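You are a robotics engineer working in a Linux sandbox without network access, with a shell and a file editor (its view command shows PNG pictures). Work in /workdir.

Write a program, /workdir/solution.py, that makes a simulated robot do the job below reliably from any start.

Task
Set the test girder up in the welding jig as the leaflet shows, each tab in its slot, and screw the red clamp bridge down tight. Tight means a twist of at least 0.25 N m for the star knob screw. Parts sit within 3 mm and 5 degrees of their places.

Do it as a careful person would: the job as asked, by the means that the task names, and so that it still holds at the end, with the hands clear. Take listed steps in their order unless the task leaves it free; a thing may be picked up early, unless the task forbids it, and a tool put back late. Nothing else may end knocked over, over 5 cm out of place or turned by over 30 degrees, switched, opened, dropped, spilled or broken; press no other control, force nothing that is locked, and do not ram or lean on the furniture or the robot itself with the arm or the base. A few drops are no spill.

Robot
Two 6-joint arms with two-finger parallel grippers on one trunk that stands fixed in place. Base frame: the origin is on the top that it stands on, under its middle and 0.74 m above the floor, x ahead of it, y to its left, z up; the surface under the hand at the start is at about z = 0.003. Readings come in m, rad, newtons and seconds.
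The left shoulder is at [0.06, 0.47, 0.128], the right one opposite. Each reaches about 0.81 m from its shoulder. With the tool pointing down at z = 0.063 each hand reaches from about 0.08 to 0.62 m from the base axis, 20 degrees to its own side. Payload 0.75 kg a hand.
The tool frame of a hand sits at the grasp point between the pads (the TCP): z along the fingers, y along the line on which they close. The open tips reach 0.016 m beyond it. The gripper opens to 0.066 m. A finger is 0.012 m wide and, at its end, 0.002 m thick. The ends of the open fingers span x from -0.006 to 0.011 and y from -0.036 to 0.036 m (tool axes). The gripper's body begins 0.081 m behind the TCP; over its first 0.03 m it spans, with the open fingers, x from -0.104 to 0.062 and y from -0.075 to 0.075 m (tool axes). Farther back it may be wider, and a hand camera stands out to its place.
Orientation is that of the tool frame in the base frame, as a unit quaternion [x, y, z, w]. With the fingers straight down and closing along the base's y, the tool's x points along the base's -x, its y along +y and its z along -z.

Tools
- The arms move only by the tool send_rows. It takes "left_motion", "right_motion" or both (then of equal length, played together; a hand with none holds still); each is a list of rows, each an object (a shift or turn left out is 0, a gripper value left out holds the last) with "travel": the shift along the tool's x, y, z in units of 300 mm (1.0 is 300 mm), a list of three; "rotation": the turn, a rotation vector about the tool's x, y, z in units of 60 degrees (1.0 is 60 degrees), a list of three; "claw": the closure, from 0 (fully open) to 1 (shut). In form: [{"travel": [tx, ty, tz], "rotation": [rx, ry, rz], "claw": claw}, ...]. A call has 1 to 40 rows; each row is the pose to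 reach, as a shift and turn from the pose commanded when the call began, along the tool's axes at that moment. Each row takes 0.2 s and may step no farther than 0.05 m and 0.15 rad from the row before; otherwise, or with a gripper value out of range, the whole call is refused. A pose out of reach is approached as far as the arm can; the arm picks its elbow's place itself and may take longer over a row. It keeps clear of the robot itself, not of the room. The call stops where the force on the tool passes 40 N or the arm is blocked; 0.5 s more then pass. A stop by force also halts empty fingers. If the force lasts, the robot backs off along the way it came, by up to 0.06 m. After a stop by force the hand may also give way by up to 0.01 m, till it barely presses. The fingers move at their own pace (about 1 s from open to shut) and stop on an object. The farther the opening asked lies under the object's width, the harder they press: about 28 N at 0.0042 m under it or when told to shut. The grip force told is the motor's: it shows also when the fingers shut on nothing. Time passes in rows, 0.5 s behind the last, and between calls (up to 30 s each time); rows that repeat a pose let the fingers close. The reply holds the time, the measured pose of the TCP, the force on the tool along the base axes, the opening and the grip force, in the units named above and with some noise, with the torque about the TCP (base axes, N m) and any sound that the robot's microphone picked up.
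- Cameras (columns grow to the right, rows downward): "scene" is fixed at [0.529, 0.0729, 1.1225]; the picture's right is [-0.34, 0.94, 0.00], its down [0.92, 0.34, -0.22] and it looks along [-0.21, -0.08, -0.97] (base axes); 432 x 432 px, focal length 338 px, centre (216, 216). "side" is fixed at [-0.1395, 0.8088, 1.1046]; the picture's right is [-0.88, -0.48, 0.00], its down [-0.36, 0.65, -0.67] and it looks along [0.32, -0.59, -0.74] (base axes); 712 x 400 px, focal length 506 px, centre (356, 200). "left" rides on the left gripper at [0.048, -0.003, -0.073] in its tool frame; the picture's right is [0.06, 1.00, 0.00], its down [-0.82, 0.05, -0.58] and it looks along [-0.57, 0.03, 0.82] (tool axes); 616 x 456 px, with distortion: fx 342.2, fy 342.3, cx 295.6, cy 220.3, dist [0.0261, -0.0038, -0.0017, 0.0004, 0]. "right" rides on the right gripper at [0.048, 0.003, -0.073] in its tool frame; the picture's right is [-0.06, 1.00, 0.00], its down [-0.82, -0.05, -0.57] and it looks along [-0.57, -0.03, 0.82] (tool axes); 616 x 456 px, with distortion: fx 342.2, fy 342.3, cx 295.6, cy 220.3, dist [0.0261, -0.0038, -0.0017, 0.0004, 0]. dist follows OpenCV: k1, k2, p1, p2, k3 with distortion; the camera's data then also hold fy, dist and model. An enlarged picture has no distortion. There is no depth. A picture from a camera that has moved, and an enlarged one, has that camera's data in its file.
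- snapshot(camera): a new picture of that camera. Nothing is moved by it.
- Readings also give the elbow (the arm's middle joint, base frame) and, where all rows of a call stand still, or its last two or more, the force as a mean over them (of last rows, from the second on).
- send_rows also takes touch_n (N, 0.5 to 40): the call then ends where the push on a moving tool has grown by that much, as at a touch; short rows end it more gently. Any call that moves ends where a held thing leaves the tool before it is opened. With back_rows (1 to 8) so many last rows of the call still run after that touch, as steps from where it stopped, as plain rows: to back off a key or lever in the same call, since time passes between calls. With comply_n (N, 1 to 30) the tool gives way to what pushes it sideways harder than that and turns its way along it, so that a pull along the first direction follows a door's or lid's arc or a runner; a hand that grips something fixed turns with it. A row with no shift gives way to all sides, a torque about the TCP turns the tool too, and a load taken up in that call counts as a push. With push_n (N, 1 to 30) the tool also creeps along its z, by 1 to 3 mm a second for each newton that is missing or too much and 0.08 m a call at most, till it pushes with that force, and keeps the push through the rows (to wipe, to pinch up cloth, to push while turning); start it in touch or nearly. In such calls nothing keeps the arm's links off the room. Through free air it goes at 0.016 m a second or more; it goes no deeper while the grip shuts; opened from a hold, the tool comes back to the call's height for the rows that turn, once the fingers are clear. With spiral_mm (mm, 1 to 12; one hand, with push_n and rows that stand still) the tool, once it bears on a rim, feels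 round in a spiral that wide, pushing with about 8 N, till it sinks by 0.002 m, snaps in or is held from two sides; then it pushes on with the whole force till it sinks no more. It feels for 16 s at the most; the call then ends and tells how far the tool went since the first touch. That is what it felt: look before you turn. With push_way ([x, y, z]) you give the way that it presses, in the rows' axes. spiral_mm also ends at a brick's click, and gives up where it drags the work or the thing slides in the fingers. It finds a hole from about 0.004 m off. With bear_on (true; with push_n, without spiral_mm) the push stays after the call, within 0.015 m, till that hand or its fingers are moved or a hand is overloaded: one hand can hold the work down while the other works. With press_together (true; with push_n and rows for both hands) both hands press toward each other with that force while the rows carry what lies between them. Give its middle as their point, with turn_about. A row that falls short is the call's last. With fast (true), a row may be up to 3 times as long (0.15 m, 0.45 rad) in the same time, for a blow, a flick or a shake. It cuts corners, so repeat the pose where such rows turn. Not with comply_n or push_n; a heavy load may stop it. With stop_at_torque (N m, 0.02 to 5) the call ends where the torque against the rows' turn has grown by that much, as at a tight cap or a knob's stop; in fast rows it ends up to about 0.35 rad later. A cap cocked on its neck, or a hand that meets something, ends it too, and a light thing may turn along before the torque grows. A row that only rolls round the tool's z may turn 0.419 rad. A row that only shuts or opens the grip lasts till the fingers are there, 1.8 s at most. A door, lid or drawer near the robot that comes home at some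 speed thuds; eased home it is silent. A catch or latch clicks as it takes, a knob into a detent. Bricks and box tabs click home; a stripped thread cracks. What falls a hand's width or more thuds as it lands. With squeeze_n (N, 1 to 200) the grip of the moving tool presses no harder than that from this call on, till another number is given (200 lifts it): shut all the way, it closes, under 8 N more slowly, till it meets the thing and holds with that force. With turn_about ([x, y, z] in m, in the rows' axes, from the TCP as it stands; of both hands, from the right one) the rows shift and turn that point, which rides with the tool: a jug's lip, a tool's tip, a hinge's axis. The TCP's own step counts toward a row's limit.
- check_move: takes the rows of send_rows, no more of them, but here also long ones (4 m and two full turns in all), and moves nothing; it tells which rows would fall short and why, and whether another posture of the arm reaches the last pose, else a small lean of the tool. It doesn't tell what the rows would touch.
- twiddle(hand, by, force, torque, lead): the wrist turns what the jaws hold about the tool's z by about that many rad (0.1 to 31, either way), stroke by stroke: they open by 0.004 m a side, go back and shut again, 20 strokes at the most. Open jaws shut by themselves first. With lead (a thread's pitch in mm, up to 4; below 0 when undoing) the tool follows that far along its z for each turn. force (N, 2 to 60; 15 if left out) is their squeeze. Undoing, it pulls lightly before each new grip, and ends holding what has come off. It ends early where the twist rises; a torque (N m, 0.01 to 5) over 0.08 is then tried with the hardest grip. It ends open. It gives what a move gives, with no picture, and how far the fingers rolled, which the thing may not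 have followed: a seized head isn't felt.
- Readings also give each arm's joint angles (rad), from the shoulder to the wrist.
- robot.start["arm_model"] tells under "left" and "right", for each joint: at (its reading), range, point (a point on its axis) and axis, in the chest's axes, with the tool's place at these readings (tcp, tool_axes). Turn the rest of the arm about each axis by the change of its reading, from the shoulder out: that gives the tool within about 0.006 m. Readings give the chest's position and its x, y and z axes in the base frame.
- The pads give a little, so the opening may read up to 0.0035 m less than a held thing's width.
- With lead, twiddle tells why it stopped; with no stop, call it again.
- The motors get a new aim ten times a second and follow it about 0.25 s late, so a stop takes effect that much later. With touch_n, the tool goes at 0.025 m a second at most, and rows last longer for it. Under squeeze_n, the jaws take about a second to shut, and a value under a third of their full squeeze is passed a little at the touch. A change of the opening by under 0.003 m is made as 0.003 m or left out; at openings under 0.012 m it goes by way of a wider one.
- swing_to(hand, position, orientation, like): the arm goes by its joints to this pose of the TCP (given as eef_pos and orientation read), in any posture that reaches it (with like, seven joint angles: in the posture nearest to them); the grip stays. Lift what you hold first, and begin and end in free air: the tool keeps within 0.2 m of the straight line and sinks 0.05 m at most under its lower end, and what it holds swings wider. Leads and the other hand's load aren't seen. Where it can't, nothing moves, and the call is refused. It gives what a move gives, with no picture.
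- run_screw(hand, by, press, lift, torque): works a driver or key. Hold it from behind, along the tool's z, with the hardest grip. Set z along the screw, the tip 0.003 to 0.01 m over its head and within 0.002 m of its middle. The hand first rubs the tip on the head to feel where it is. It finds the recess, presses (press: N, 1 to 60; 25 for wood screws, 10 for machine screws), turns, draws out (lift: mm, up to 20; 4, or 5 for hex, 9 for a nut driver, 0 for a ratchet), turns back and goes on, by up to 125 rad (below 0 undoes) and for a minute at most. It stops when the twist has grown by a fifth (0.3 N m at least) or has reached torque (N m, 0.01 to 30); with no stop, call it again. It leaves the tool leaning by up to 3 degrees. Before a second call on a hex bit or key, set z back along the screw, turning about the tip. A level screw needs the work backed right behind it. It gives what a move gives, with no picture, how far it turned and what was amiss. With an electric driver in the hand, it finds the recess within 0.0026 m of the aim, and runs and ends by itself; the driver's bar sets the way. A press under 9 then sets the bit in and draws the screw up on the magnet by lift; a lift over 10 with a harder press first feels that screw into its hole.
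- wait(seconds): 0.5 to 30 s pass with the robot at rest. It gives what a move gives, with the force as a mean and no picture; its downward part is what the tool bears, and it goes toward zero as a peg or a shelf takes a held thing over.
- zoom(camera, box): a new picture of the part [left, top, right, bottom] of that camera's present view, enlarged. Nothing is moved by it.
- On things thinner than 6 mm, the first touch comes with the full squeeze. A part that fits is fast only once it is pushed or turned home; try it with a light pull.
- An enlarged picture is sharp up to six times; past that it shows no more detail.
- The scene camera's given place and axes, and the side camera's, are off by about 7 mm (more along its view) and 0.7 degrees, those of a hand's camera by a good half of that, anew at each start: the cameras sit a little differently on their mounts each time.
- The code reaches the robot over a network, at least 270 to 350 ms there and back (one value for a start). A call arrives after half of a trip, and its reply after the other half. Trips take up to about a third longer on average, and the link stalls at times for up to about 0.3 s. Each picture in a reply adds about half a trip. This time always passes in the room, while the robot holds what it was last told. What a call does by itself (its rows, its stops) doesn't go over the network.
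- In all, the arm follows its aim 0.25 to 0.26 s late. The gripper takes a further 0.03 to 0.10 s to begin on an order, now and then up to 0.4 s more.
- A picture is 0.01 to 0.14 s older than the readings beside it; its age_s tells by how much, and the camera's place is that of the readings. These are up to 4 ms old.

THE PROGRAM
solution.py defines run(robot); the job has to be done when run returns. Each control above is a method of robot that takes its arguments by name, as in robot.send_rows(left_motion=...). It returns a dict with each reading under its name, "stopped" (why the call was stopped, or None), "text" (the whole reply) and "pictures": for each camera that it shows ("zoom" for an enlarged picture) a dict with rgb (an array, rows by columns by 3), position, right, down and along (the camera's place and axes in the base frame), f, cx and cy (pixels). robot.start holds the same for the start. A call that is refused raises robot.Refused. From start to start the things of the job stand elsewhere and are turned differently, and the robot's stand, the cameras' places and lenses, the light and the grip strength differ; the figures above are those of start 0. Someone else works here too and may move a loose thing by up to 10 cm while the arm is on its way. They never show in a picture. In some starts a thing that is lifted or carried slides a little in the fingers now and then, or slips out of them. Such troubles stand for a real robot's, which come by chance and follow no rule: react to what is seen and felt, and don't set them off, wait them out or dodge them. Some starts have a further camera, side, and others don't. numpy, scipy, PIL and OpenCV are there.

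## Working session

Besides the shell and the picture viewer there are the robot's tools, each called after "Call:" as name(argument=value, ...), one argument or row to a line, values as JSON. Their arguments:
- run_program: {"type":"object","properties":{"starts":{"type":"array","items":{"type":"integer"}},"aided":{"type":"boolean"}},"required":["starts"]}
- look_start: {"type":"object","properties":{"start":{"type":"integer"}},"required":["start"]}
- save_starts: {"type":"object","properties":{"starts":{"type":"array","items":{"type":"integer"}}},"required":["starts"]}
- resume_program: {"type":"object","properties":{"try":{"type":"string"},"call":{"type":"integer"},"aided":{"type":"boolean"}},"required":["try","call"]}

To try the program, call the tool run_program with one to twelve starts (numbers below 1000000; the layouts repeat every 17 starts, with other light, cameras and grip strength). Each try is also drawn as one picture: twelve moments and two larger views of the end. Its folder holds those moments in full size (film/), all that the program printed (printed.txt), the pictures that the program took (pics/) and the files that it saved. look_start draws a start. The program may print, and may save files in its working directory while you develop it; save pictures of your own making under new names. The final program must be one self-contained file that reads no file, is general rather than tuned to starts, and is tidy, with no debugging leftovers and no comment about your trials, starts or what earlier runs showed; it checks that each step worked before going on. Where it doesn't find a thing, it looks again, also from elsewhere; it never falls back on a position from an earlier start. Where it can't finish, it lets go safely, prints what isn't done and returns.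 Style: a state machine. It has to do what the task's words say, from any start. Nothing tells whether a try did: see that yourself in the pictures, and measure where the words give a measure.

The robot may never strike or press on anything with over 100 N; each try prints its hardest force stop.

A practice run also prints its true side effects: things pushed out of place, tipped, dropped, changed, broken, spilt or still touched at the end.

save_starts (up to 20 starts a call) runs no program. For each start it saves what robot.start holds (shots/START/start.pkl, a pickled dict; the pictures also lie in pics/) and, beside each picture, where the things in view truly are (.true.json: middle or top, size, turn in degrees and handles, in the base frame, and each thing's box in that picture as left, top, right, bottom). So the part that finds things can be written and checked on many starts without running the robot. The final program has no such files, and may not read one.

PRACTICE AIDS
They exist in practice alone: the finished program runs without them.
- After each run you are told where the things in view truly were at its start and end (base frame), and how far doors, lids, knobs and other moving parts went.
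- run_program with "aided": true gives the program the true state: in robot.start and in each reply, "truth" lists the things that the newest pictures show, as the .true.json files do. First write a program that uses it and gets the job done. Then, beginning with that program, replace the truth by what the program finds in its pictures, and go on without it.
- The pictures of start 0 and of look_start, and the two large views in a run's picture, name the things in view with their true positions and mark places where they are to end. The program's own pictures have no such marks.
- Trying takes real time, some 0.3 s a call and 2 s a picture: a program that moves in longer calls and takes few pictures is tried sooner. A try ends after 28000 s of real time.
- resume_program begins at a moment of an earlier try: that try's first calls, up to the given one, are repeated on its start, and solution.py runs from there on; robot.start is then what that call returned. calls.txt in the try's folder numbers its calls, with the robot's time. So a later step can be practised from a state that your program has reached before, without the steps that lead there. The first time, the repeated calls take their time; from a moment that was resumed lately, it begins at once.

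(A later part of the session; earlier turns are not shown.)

View /workdir/start0/pics/000_scene.png

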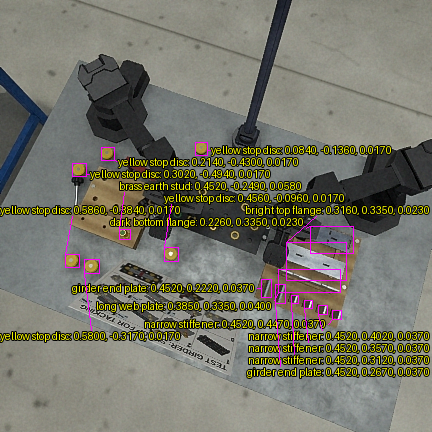

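```bash
cd /workdir; ls runs/011_start19 runs/011_start19/ck | head -50; awk '$1>=49' runs/011_start19/log.txt | cut -c1-200 | head -150
```

```text
runs/011_start19:
calls.txt
ck
film
film.png
fit
log.txt
pics
printed.txt
solution.py

runs/011_start19/ck:
0000_survey.pkl
0011_learn_arms.pkl
0050_choose.pkl
0050_inspect.pkl
0052_grasp.pkl
0060_carry.pkl
0063_line_up.pkl
0070_insert.pkl
0071_release.pkl
0076_verify.pkl
0078_choose.pkl
0078_inspect.pkl
0080_grasp.pkl
0087_carry.pkl
0092_line_up.pkl
0117_insert.pkl
0119_release.pkl
0124_verify.pkl
0126_choose.pkl
  49   157    anchor right jig OK s0.86 a274 st1.4 [0.9 0.6 0.3] [-0.1 -0.   0. ]°
  50   161    call send_rows {} None right joints allow a turn about the tool's z of: [2.967, -2.967]
  50   161    follow right 1 miss [ 0.  -3.2 -8.3] [ 1.3 -0.5 -0.1]° at [ 217. -746.  243.] w65.8 F [ 6. -9.  6.]
  50   162    cpu 15 s
  50   162 == choose 
  50   162 == inspect left stop disc [446.  43.  27.] -> jig [50. 75.  0.] lean 10/10 cost 0.2
  51   168    call send_rows {} None left joints allow a turn about the tool's z of: [3.142, -2.793]
  51   168    follow left 1 miss [-0.  -3.1  3.8] [ 0.1 -0.8 -0.4]° at [397.  90. 147.] w65.8 F [-6.  9. -1.]
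  52   170    anchor left jig OK s0.92 a151 st0.3 [-0.2  0.  -0. ] [0. 0. 0.]°
  52   170    track left stop disc OK s0.70 a26 st0.7 [-1.1  0.7  0.7] [ 0.2 -0.  -0. ]° at [462.3 -47.8  27.7]
  52   171    find stop disc 0.9s 0.77[446.  43.  28.] t0
  52   171    track left stop disc OK s0.71 a43 st0.0 [-0.  0.  0.] [ 0.  0. -0.]° at [445.5  43.4  27.7]
  52   171 == grasp left stop disc [446.  43.  28.] -> jig [50. 75.  0.] lean 9/10 cost 0.2
  53   173    call send_rows {} None left joints allow a turn about the tool's z of: [2.967, -2.967]
  53   173    follow left 1 miss [-1.6  1.3 -1.3] [ 0.5  0.1 -0.7]° at [440.  49.  83.] w65.8 F [-11.  11.  -1.]
  54   174    call send_rows {} None left joints allow a turn about the tool's z of: [2.967, -2.967]
  54   174    claw left 60.8 -> 60.9 moved [ 0.4 -1.  -0.1] [-0. -0.  0.]°
  55   175    anchor left jig OK s0.76 a28 st0.2 [-0.1 -0.   0. ] [0. 0. 0.]°
  55   175    track left stop disc OK s0.66 a66 st0.2 [ 0.2 -0.3 -0.3] [-0.3 -0.   0. ]° at [445.8  43.1  27.4]
  56   176    call send_rows {} None left joints allow a turn about the tool's z of: [3.142, -2.967]
  56   176    follow left 1 miss [ 0.9 -1.8  1. ] [-0.5 -0.2  0.1]° at [444.  44.  70.] w60.9 F [ 1. -3.  5.]
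  57   178    call send_rows {} None left joints allow a turn about the tool's z of: [3.142, -2.967]
  57   178    follow left 2 miss [ 0.1  0.7 -0.2] [0.3 0.1 0. ]° at [443.  46.  69.] w60.9 F [ 1. -1.  4.]
  58   180    call send_rows {} None left joints allow a turn about the tool's z of: [3.142, -2.967]
  58   180    follow left 1 miss [ 1.  -0.1  0.5] [-0.  -0.   0.1]° at [448.  42.  40.] w60.9 F [-0. -2.  4.]
  59   181    call send_rows {} None left joints allow a turn about the tool's z of: [3.142, -2.967]
  59   181    claw left 0.0 -> 42.1 moved [ 0.2 -0.  -1.8] [-0.  0. -0.]°
  60   183    call send_rows {} None left joints allow a turn about the tool's z of: [2.967, -2.967]
  60   183    follow left 1 miss [ -1.3   1.6 -12.1] [ 0.8  0.9 -0. ]° at [446.  44.  46.] w42.1 F [-1. -0. -8.]
  60   183 == carry 
  61   184    anchor left jig OK s0.84 a16 st1.8 [-2.4 -0.   0.5] [-0.   0.3 -0.1]°
  61   184    track left stop disc OK s0.58 a64 st1.1 [-1.1  0.9  1.5] [0.2 0.6 0. ]° at [442.   45.4  35.9]
  62   187    call send_rows {} None left joints allow a turn about the tool's z of: [2.793, -3.142]
  62   187    follow left 2 miss [-0.   0.1  2. ] [ 0.  -0.3  0.2]° at [343. 112.  89.] w42.1 F [  8. -10.  -2.]
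  63   193    call send_rows {} None right joints allow a turn about the tool's z of: [4.363, -1.745]
  63   193    follow right 1 miss [-7.8  4.5 14.3] [ 0.5 -1.2  0.9]° at [364. -36. 153.] w65.8 F [ -8. -10.  -2.]
  63   193 == line_up 
  64   195    call send_rows {} None left joints allow a turn about the tool's z of: [2.793, -3.142]
  64   195    follow left 1 miss [-0.5  0.7  1.4] [-0.3 -0.3 -0.2]° at [340. 113.  74.] w42.1 F [ 0. -0.  2.]
  65   196    anchor left jig OK s0.77 a74 st0.4 [-0.1  0.3 -0. ] [ 0.1 -0.   0.1]°
  65   196    track left stop disc OK s0.63 a67 st0.4 [-0.5  0.4 -0.1] [-0. -0.  0.]° at [339.  114.7  62.9]
  66   198    anchor right jig OK s0.87 a220 st0.5 [-0.   0.2  0. ] [-0.  -0.1 -0. ]°
  66   198    track right stop disc OK s0.53 a50 st1.8 [ 0.5 -0.6 -0.8] [ 0.5 -0.1  0. ]° at [339.5 114.1  62.1]
  66   198   GAUGE toes [-0.2  0.3 25.1] turn [ 0.2 -0.2  0. ]
  67   201    call send_rows {} None left joints allow a turn about the tool's z of: [2.793, -3.142]
  67   201    follow left 2 miss [ 0.4  0.1 -0.3] [ 0.1  0.2 -0.2]° at [341. 113.  74.] w42.1 F [ 1. -1.  3.]
  68   204    call send_rows {} None left joints allow a turn about the tool's z of: [2.793, -3.142]
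  68   204    follow left 2 miss [0.1 0.1 0.2] [ 0.  -0.1  0.5]° at [341. 113.  74.] w42.1 F [ 2. -0.  3.]
  69   206    anchor left jig OK s0.75 a71 st0.2 [ 0.1 -0.1 -0.2] [ 0. -0.  0.]°
  69   206    track left stop disc OK s0.64 a68 st1.1 [-0.6  1.2  1. ] [-0.5 -0.1 -0. ]° at [339.3 114.7  62.7]
  70   208    anchor right jig OK s0.86 a216 st0.3 [-0.1 -0.1  0.1] [0. 0. 0.]°
  70   208    track right stop disc OK s0.53 a50 st1.7 [ 0.5 -0.6 -0.8] [ 0.3 -0.2  0. ]° at [339.8 114.1  61.9]
  70   208   GAUGE toes [ 0.1  0.3 24.9] turn [-0.  -0.3  0. ]
  70   208 == insert 
  71   211    call send_rows {} None left joints allow a turn about the tool's z of: [2.793, -3.142]
  71   211    follow left 1 miss [0.1 0.  0.7] [-0.1  0.  -0.1]° at [341. 113.  49.] w42.1 F [-0. -1.  7.]
  71   211 == release 
  72   212    anchor left jig OK s0.84 a75 st0.3 [-0.2 -0.1 -0.1] [-0.  -0.1 -0. ]°
  72   212    track left stop disc OK s0.70 a74 st1.1 [-0.4  1.   1.2] [ 0.2  0.2 -0. ]° at [339.9 114.3  37.8]
  73   214    anchor right jig OK s0.87 a174 st0.1 [-0.  0.  0.] [ 0. -0. -0.]°
  73   214    track right stop disc OK s0.56 a44 st1.4 [ 0.5 -0.4 -0.5] [-0.2 -0.1 -0. ]° at [340.4 113.9  37.3]
  73   214   GAUGE toes [0.5 0.  0.3] turn [-0.2  0.1 -0. ]
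  74   215    call send_rows {} None left joints allow a turn about the tool's z of: [2.793, -3.142]
  75   217    call send_rows {} None left joints allow a turn about the tool's z of: [2.793, -3.142]
  75   217    claw left 60.8 -> 61.1 moved [0.2 0.2 0.1] [0. 0. 0.]°
  76   219    call send_rows {} None left joints allow a turn about the tool's z of: [2.793, -3.142]
  76   219    follow left 2 miss [-0.6 -0.6  2.6] [-0.2 -0.2 -0.1]° at [336. 120.  95.] w61.1 F [-0. -1. -7.]
  76   219 == verify 
  77   220    anchor left jig OK s0.85 a165 st1.0 [0.1 0.1 0.5] [-0.   0.1  0. ]°
  77   220    track left stop disc OK s0.71 a72 st0.5 [0.2 0.4 0.8] [ 0.4  0.  -0. ]° at [340.  114.2  37.8]
  78   222    anchor right jig OK s0.89 a225 st0.1 [-0.  -0.  -0.1] [-0.  0. -0.]°
  78   222    track right stop disc OK s0.66 a59 st0.8 [ 0.2 -0.4 -0.6] [-0.2 -0.  -0. ]° at [340.3 113.9  37.2]
  78   222   VERIFY stop disc seated [0.5 0.1 0.2] [ 0.1  0.  -0. ]°
  78   222 == choose 
  78   223 == inspect right stop disc [ 329. -451.   28.] -> jig [ 50. -75.   0.] lean 9/0 cost 0.3
  79   227    call send_rows {} None right joints allow a turn about the tool's z of: [2.793, -3.142]
  79   227    follow right 1 miss [ 1.4 -0.6  4.3] [ 0.7 -1.5 -0.3]° at [ 290. -457.  177.] w65.8 F [9. 2. 1.]
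  80   229    anchor right block OK s0.78 a170 st2.6 [ 0.6  1.6 -0.3] [-0.1 -0.1 -0.2]°
  80   229    track right star knob screw OK s0.48 a30 st1.9 [-0.   1.5 -2.7] [-2.  -2.6 -0.3]° at [ 474.8 -479.3   23.1]
  80   230    find stop disc 1.0s 0.74[ 328. -449.   27.] t0
  80   230    track right stop disc OK s0.67 a45 st0.0 [-0. -0.  0.] [0. 0. 0.]° at [ 328.1 -448.9   27. ]
  80   230 == grasp right stop disc [ 328. -449.   27.] -> jig [ 50. -75.   0.] lean 0/0 cost 0.2
  81   233    call send_rows {} None right joints allow a turn about the tool's z of: [3.142, -2.793]
  81   233    follow right 1 miss [-0.1  1.1 -3.6] [0.  0.7 0.7]° at [ 331. -447.   80.] w65.8 F [ 1. -0.  6.]
  82   234    call send_rows {} None right joints allow a turn about the tool's z of: [3.142, -2.793]
  82   234    claw right 60.8 -> 60.9 moved [-0.2  0.3 -0.6] [-0.   0.2  0.2]°
  83   236    anchor right block OK s0.63 a135 st2.2 [0.9 0.3 0.6] [-0.   0.2 -0.1]°
  83   236    track right stop disc OK s0.62 a74 st0.6 [-0.3 -0.4  1.4] [-0.2  0.4 -0. ]° at [ 327.8 -449.3   28.4]
  84   237    call send_rows {} None right joints allow a turn about the tool's z of: [3.142, -2.967]
  84   237    follow right 1 miss [ 0.1  1.4 -0.6] [ 0.1 -0.  -0.2]° at [ 332. -447.   69.] w60.9 F [ 2. -1.  5.]
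  85   238    call send_rows {} None right joints allow a turn about the tool's z of: [3.142, -2.967]
  85   238    follow right 1 miss [1.3 1.3 1.2] [-0.  -0.   0.5]° at [ 333. -447.   41.] w60.9 F [ 1. -0.  6.]
  86   241    call send_rows {} None right joints allow a turn about the tool's z of: [3.142, -2.967]
  86   241    claw right 0.0 -> 41.5 moved [-0.4 -0.1 -0.4] [-0. -0. -0.]°
  87   244    call send_rows {} None right joints allow a turn about the tool's z of: [3.142, -2.967]
  87   244    follow right 1 miss [-1.7 -1.  -1.9] [0.1 0.6 0.1]° at [ 331. -448.   58.] w41.5 F [ -0.   1. -10.]
  87   244 == carry 
  88   246    anchor right block OK s0.66 a92 st1.1 [ 0.5 -0.5  0.9] [-0.1  0.2  0.2]°
  88   246    track right stop disc OK s0.64 a70 st0.8 [-1.1 -0.3 -1.1] [-0.2  0.2  0. ]° at [ 325.8 -449.8   47.2]
  89   252    call send_rows {} None left joints allow a turn about the tool's z of: [2.967, -2.967]
  89   252    follow left 1 miss [ 0.1 -0.7 -1.3] [-0.7 -1.1 -0.1]° at [210. 726. 248.] w61.1 F [ 0.  0. -7.]
  90   258    call send_rows {} None right joints allow a turn about the tool's z of: [2.967, -2.967]
  90   258    follow right 3 miss [-0.3 -0.8  0.8] [-0.9 -1.4 -0.9]° at [342. -32.  90.] w41.5 F [ -8. -17.  -4.]
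  91   266    call send_rows {} None left joints allow a turn about the tool's z of: [1.222, -4.712]
  91   266    follow left 1 miss [ 0.5 -0.9 -1.5] [ 0.9 -0.6 -0.1]° at [448. 138. 164.] w61.1 F [-11.   6.  -2.]
  92   269    call send_rows {} None left joints allow a turn about the tool's z of: [1.222, -4.712]
  92   269    claw left 66.0 -> 66.0 moved [ 0.1 -0.1 -0. ] [-0. -0.  0.]°
  92   269 == line_up 
  93   271    call send_rows {} None right joints allow a turn about the tool's z of: [2.967, -2.967]
  93   271    follow right 1 miss [-2.1  2.7  1.4] [ 0.7  0.4 -0.4]° at [341. -29.  75.] w41.5 F [3. 4. 3.]
  94   272    anchor right jig OK s0.85 a91 st0.6 [-0.3 -0.5 -0.1] [ 0.1 -0.1 -0. ]°
  94   272    track right stop disc OK s0.70 a78 st0.3 [ 0.1 -0.2  0. ] [ 0.4  0.1 -0. ]° at [338.3 -34.   63.2]
  95   274    anchor left jig OK s0.75 a231 st0.5 [ 0.1 -0.1  0.1] [ 0. -0. -0.]°
  95   274    track left stop disc OK s0.52 a48 st1.9 [ 0.3  0.3 -0.6] [-0.5  0.3  0. ]° at [338.6 -33.6  62.6]
  95   274   GAUGE toes [-1.6  2.8 25.6] turn [ 0.6  0.5 -0. ]
  96   277    call send_rows {} None right joints allow a turn about the tool's z of: [2.967, -2.967]
  96   277    follow right 2 miss [ 0.6 -0.3 -0.2] [-0.3 -0.2  0.2]° at [342. -32.  75.] w41.5 F [2. 4. 3.]
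  97   281    call send_rows {} None right joints allow a turn about the tool's z of: [2.967, -2.967]
  97   281    follow right 2 miss [ 0.1 -0.8 -0.2] [-0.3  0.2 -0.2]° at [342. -33.  75.] w41.5 F [1. 4. 2.]
  98   284    call send_rows {} None right joints allow a turn about the tool's z of: [2.967, -2.967]
  98   284    follow right 2 miss [-0.2 -0.4 -3.7] [-0.1  0.   0. ]° at [341. -32.  71.] w41.5 F [4. 7. 2.]
  99   287    call send_rows {} None right joints allow a turn about the tool's z of: [2.967, -2.967]
  99   287    follow right 2 miss [0.1 1.  1.9] [ 0.2  0.2 -0. ]° at [342. -31.  77.] w41.5 F [2. 4. 2.]
 100   289    anchor right jig OK s0.85 a89 st0.3 [-0.3  0.1 -0.2] [ 0. -0.  0.]°
 100   289    track right stop disc OK s0.71 a77 st0.9 [-0.9 -0.2  0.9] [ 0.6 -0.2 -0. ]° at [339.5 -35.4  64.4]
 101   290    anchor left jig OK s0.75 a224 st0.1 [ 0. -0.  0.] [ 0. -0.  0.]°
 101   290    track left stop disc OK s0.50 a46 st2.2 [ 0.4  0.2 -0.6] [-0.7  0.1  0. ]° at [339.9 -35.1  63.8]
 101   290   GAUGE toes [-0.1  1.1 26.8] turn [ 0. -0.  0.]
 102   293    call send_rows {} None right joints allow a turn about the tool's z of: [2.967, -2.967]
 102   293    follow right 2 miss [ 0.2 -1.4 -2.8] [-0.2 -0.1  0.3]° at [342. -33.  72.] w41.5 F [3. 6. 2.]
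 103   297    call send_rows {} None right joints allow a turn about the tool's z of: [2.967, -2.967]
 103   297    follow right 2 miss [-0.5  0.6  0.9] [ 0.1  0.  -0.1]° at [341. -31.  76.] w41.5 F [-0. -0. -1.]
 104   300    call send_rows {} None right joints allow a turn about the tool's z of: [2.967, -2.967]
 104   300    follow right 2 miss [-0.2  0.2  0.4] [ 0.  -0.  -0.1]° at [342. -32.  75.] w41.5 F [3. 6. 2.]
 105   303    call send_rows {} None right joints allow a turn about the tool's z of: [2.967, -2.967]
 105   303    follow right 2 miss [ 0.  -0.3  0.4] [-0.   0.1 -0.2]° at [342. -32.  75.] w41.5 F [1. 2. 0.]
 106   305    anchor right jig OK s0.84 a87 st0.2 [0.1 0.1 0.1] [-0.  -0.1 -0. ]°
 106   305    track right stop disc OK s0.70 a76 st0.8 [-0.9 -0.1  0.7] [ 0.7 -0.1  0. ]° at [339.8 -36.8  63.1]
 107   306    anchor left jig OK s0.74 a219 st0.1 [-0. -0. -0.] [ 0. -0. -0.]°
 107   306    track left stop disc OK s0.52 a48 st2.2 [ 0.4  0.2 -0.6] [-0.6  0.3  0. ]° at [340.2 -36.6  62.5]
 107   306   GAUGE toes [ 0.1 -0.4 25.5] turn [ 0.   0.1 -0. ]
 108   310    call send_rows {} None right joints allow a turn about the tool's z of: [2.967, -2.967]
 108   310    follow right 2 miss [-0.1 -0.3  0.1] [-0.1 -0.2  0.2]° at [342. -32.  75.] w41.5 F [-2. -4. -2.]
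 109   313    call send_rows {} None right joints allow a turn about the tool's z of: [2.967, -2.967]
 109   313    follow right 2 miss [0.  1.4 3. ] [0.3 0.1 0. ]° at [342. -30.  78.] w41.5 F [2. 4. 3.]
 110   316    call send_rows {} None right joints allow a turn about the tool's z of: [2.967, -2.967]
 110   316    follow right 2 miss [-0.7 -0.6 -1.2] [-0.1 -0.1  0.1]° at [341. -32.  74.] w41.5 F [2. 4. 3.]
 111   320    call send_rows {} None right joints allow a turn about the tool's z of: [2.967, -2.967]
 111   320    follow right 2 miss [1.3 0.  0.9] [ 0.1  0.2 -0.1]° at [343. -32.  76.] w41.5 F [3. 4. 3.]
 112   321    anchor right jig OK s0.86 a82 st0.1 [ 0.  -0.  -0.2] [-0. -0. -0.]°
```

```bash
cd /workdir; cat runs/014_start19/out.txt | cut -c1-220 | head -60
```

```text
wait    cmd [ -2. -34.   8.  -4.  -6.  -4.] ik [ -1.2 -10.7   7.9  -2.8 -11.4   0.3] rd [ -1.1 -10.5   5.9  -3.   -9.    0.4] cam [-1.9 -9.9  5.6 -3.2 -8.6 -0.8] [ 1.7 -0.4  3.4]
wait    cmd [ -2. -34.   8.  -4.  -6.  -4.] ik [ -1.4 -11.5   8.6  -2.8 -11.3   0.1] rd [ -1.1 -12.5   7.9  -3.   -9.    0.4] cam [ -2.2 -11.3   7.3  -3.3  -9.3  -0.9] [ 1.7 -0.7  3.7]
wait    cmd [ -2. -34.   8.  -4.  -6.  -4.] ik [ -1.4 -13.2  10.4  -2.8 -11.5   0.1] rd [ -1.1 -12.5   8.9  -3.   -9.    0.4] cam [ -2.5 -12.4   8.   -3.2  -9.5  -1. ] [ 1.7 -0.9  4. ]
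wait    cmd [ -2. -34.   8.  -4.  -6.  -4.] ik [ -1.5 -13.6  10.1  -2.8 -10.8   0. ] rd [ -1.1 -14.5   8.9  -3.   -9.    0.4] cam [ -2.9 -13.4   8.7  -3.   -9.8  -1.1] [ 1.9 -1.   4.3]
wait    cmd [ -2. -34.   8.  -4.  -6.  -4.] ik [ -1.1 -16.3  13.   -3.7 -12.8   0.4] rd [ -1.1 -15.5  10.9  -3.  -11.    0.4] cam [ -3.1 -14.2   9.   -3.   -9.9  -1.1] [ 1.9 -1.1  4.6]
wait    cmd [ -2. -34.   8.  -4.  -6.  -4.] ik [ -1.1 -16.3  12.2  -3.7 -11.9   0.4] rd [ -1.1 -15.5  10.9  -3.  -11.    0.4] cam [ -3.  -16.8  12.7  -2.8 -11.8  -0.9] [ 1.6 -1.4  4.9]
[0.331, -0.0309, 0.1248] [-0.522, 0.853, 0.002, 0.008] [1.019, 0.578, 0.0, 1.068, -0.003, 1.48, -0.079] [0.1718, -0.288, 0.3469] [[-0.861323  0.410036  0.299989  0.3066  ]
 [ 0.508056  0.696892  0.506182 -0.0729  ]
 [-0.001507  0.588397 -0.808571  0.1969  ]
 [ 0.        0.        0.        1.      ]]
hi      cmd [  5.  -36.8 -36.6   8.   37.4   8. ] ik [  3.8 -16.2 -26.9   2.6  35.    4.9] rd [  4.9 -17.5 -26.1   2.   34.    4.4] cam [  2.5 -17.3 -25.9   1.7  33.9   2.9] [-2.  -0.1 16.7]
lo3     cmd [-2.  7.  8. -4. -6. -4.] ik [ 1.2 -9.8  4.9 -2.8 -4.9  2.7] rd [ 0.9 -8.5  0.9 -3.  -0.   2.4] cam [ 0.4 -8.5  1.4 -4.  -0.4  1.6] [ 0.4 -0.5  4. ]
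hi      cmd [  5.  -36.8 -36.6   8.   37.4   8. ] ik [  3.9 -12.4 -21.8   1.7  28.8   5. ] rd [  4.9 -12.5 -24.1   3.   31.    4.4] cam [  3.2 -12.4 -23.    2.3  30.2   2.6] [-2.3  0.3 13.3]
lo3     cmd [-2.  7.  8. -4. -6. -4.] ik [  1.5 -13.1  12.2  -5.5 -14.3   1.5] rd [  0.9 -10.5   7.9  -5.   -9.    0.4] cam [  0.3 -10.9   9.   -5.7 -11.2   0.5] [ 1.  -0.3  2.9]
hi      cmd [  5.  -36.8 -36.6   8.   37.4   8. ] ik [  4.1 -10.6 -26.2   2.6  33.2   5.2] rd [  4.9 -10.5 -27.1   3.   34.    2.4] cam [  2.4 -10.6 -27.1   3.3  34.1   0.9] [-2.1  0.2 13.6]
lo3     cmd [-2.  7.  8. -4. -6. -4.] ik [ 0.4 -8.3  4.  -5.5 -6.4  2. ] rd [ 0.9 -8.5  1.9 -3.  -6.  -0.6] cam [-1.1 -8.   3.  -4.5 -5.4 -1.8] [ 1.5 -0.4  3.2]
hi      cmd [  5.  -36.8 -36.6   8.   37.4   8. ] ik [  2.5  -8.2 -33.6   8.9  37.2   1.7] rd [  2.9  -8.5 -34.1   9.   40.    0.4] cam [  0.7  -8.6 -34.6   9.1  39.2  -1.2] [-2.   0.9 14.8]
lo3     cmd [-2.  7.  8. -4. -6. -4.] ik [ 1.  -7.9  3.3 -2.8 -5.2  0.8] rd [ 0.9 -7.5  0.9 -3.  -2.   0.4] cam [-0.1 -7.2  2.4 -3.4 -3.2 -1.2] [ 0.7 -0.3  3. ]
wait    cmd [-2.  7.  8. -4. -6. -4.] ik [ 0.6 -5.2  2.2 -2.7 -2.4  0.4] rd [ 0.9 -5.5  1.9 -3.  -2.   0.4] cam [-0.9 -5.1  3.3 -4.  -3.4 -1.6] [ 1.1 -0.7  1.7]
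hi      cmd [  5.  -36.8 -36.6   8.   37.4   8. ] ik [  4.9 -15.3 -21.4   3.5  30.4   3.3] rd [  5.9 -14.5 -26.1   2.   34.    2.4] cam [  4.1 -14.1 -25.7   2.2  33.1   2. ] [-2.7  0.5 14.9]
lo12    cmd [-2.  7.  8. -4. -6. -4.] ik [ -0.1 -10.2   6.3  -1.   -6.8   1.3] rd [ 0.9 -8.5  1.9 -0.  -2.   0.4] cam [-1.5 -9.   4.7 -0.2 -4.2 -0.7] [ 0.6 -0.6  3.2]
hi      cmd [  5.  -36.8 -36.6   8.   37.4   8. ] ik [  2.5 -11.9 -22.6   6.2  29.1   3.4] rd [  2.9 -12.5 -22.1   5.   31.    2.4] cam [  1.6 -11.8 -24.1   4.7  30.4   1.3] [-1.9  0.3 13.3]
lo12    cmd [-2.  7.  8. -4. -6. -4.] ik [ -1.6 -14.8  16.9   1.7 -16.4  -0.5] rd [ -1.1 -12.5  12.9  -0.  -13.    0.4] cam [ -2.1 -12.   12.3  -0.1 -12.5  -1.1] [ 0.9 -0.7  2.5]
hi      cmd [  5.  -36.8 -36.6   8.   37.4   8. ] ik [  4.4 -11.8 -33.8   3.5  39.3   3.8] rd [  5.9 -12.5 -32.1   2.   38.    4.4] cam [  3.9 -12.7 -32.5   4.5  38.    3.1] [-2.8  1.1 16.3]
lo12    cmd [-2.  7.  8. -4. -6. -4.] ik [ -1.8 -14.3  13.6   1.7 -13.6  -0.8] rd [ -1.1 -14.5  12.9  -0.  -13.   -0.6] cam [ -2.4 -13.4  13.1  -0.  -14.   -1.8] [ 1.  -0.7  3. ]
hi      cmd [  5.  -36.8 -36.6   8.   37.4   8. ] ik [  2.2 -14.5 -25.1   5.3  32.4   1.5] rd [  2.9 -14.5 -27.1   5.   34.    2.4] cam [  1.5 -13.1 -28.8   5.2  34.7   1.3] [-1.9  0.4 15.4]
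lo12    cmd [-2.  7.  8. -4. -6. -4.] ik [-2.9 -7.  12.8  2.7 -9.4 -1.9] rd [-2.1 -5.5  8.9  2.  -6.  -0.6] cam [-3.8 -4.8  9.9  1.4 -7.1 -2.2] [ 1.  -1.5 -0.5]
wait    cmd [-2.  7.  8. -4. -6. -4.] ik [-3.1 -6.2 11.7  2.7 -9.1 -0.4] rd [-2.1 -3.5  7.9  2.  -6.  -0.6] cam [-4.  -3.8  8.6  1.3 -6.5 -2.3] [ 1.2 -1.4 -0.6]
hi      cmd [  5.  -36.8 -36.6   8.   37.4   8. ] ik [  5.4 -10.4 -27.2   3.6  35.8   6.5] rd [  4.9  -8.5 -31.1   3.   40.    4.4] cam [  3.6  -9.1 -31.5   3.9  38.9   3.4] [-2.7  0.6 14.1]
step1   cmd [  4.6 -34.6 -34.3   7.4  35.2   7.4] ik [  6.3 -10.2 -30.8   2.6  37.4   7.4] rd [  5.9 -10.5 -32.1   3.   40.    4.4] cam [  3.6 -10.2 -31.2   3.8  38.    3.5] [-2.7  0.7 14.6]
step3   cmd [  3.9 -30.2 -29.9   6.2  30.9   6.2] ik [  5.  -10.7 -28.6   5.2  27.6   5.9] rd [  5.9 -10.5 -29.1   3.   29.    4.4] cam [  3.5 -10.9 -28.    4.1  26.7   3.3] [-1.8  2.1 14. ]
step5   cmd [  3.2 -25.8 -25.4   5.   26.5   5. ] ik [  4.8 -12.2 -23.8   3.5  25.2   5.8] rd [  4.9 -12.5 -26.1   5.   27.    4.4] cam [  3.6 -11.7 -25.    4.2  26.7   3.4] [-2.2  1.5 13.5]
step7   cmd [  2.5 -21.5 -21.    3.8  22.2   3.8] ik [  4.5 -12.2 -19.7   5.2  20.2   5.4] rd [  4.9 -12.5 -20.1   5.   22.    4.4] cam [  3.5 -11.9 -20.5   4.3  20.5   3.3] [-2.1  1.7 12.3]
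step9   cmd [  1.8 -17.1 -16.5   2.6  17.9   2.6] ik [  4.2 -13.7  -7.4   4.3   7.6   5.1] rd [  4.9 -12.5 -10.1   5.   10.    4.4] cam [  2.5 -13.7  -8.3   4.4  13.6   2.8] [-2.3  0.4  9.5]
step11  cmd [  1.1 -12.7 -12.1   1.4  13.5   1.4] ik [  2.1 -12.9  -9.2   5.3  10.4   2.9] rd [  2.9 -12.5 -10.1   5.   12.    2.4] cam [  0.9 -13.  -10.3   4.4  11.5   1.3] [-1.1  0.7  9.8]
step13  cmd [ 0.5 -8.3 -7.6  0.2  9.2  0.2] ik [  1.7 -12.2  -6.   -0.1   4.8   2.9] rd [  2.9 -12.5  -5.1  -0.    5.    2.4] cam [  0.4 -12.9  -5.1  -0.    4.4   0.8] [-0.   0.4  8.2]
step15  cmd [-0.3 -3.9 -3.1 -1.   4.8 -1. ] ik [  1.6 -12.8  -3.3  -2.8   1.8   3. ] rd [  2.9 -12.5  -3.1  -3.    3.    2.4] cam [  0.6 -11.5  -4.9  -3.    2.6   1. ] [0.6 0.4 7.4]
step17  cmd [-1.   0.4  1.3 -2.2  0.5 -2.2] ik [  2.2 -12.9   4.9  -3.7  -8.1   3.7] rd [  2.9 -12.5   3.9  -3.   -6.    2.4] cam [  0.4 -12.9   5.2  -3.   -6.8   0.9] [0.5 0.  5.1]
step19  cmd [-1.6  4.8  5.8 -3.4 -3.8 -3.4] ik [  2.  -12.8   7.   -4.6  -7.6   3.6] rd [  2.9 -12.5   5.9  -3.   -6.    2.4] cam [  0.2 -12.2   6.   -3.8  -6.4   0.8] [ 0.6 -0.3  4.5]
step21  cmd [-2.4  9.2 10.2 -4.6 -8.2 -4.6] ik [-0.3 -4.6 11.7 -3.6 -9.7  1.3] rd [ 0.9 -5.5 10.9 -3.  -9.   0.4] cam [-1.5 -4.  11.2 -4.2 -9.1 -0.1] [ 1.  -1.4 -1.3]
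step23  cmd [ -3.   13.6  14.7  -5.8 -12.5  -5.8] ik [-0.6 -1.9 11.6 -4.5 -9.7  1. ] rd [-1.1 -1.5 10.9 -3.  -9.   0.4] cam [ -1.9  -1.6  11.9  -3.7 -11.2  -0.7] [ 1.3 -1.3 -2.7]
```

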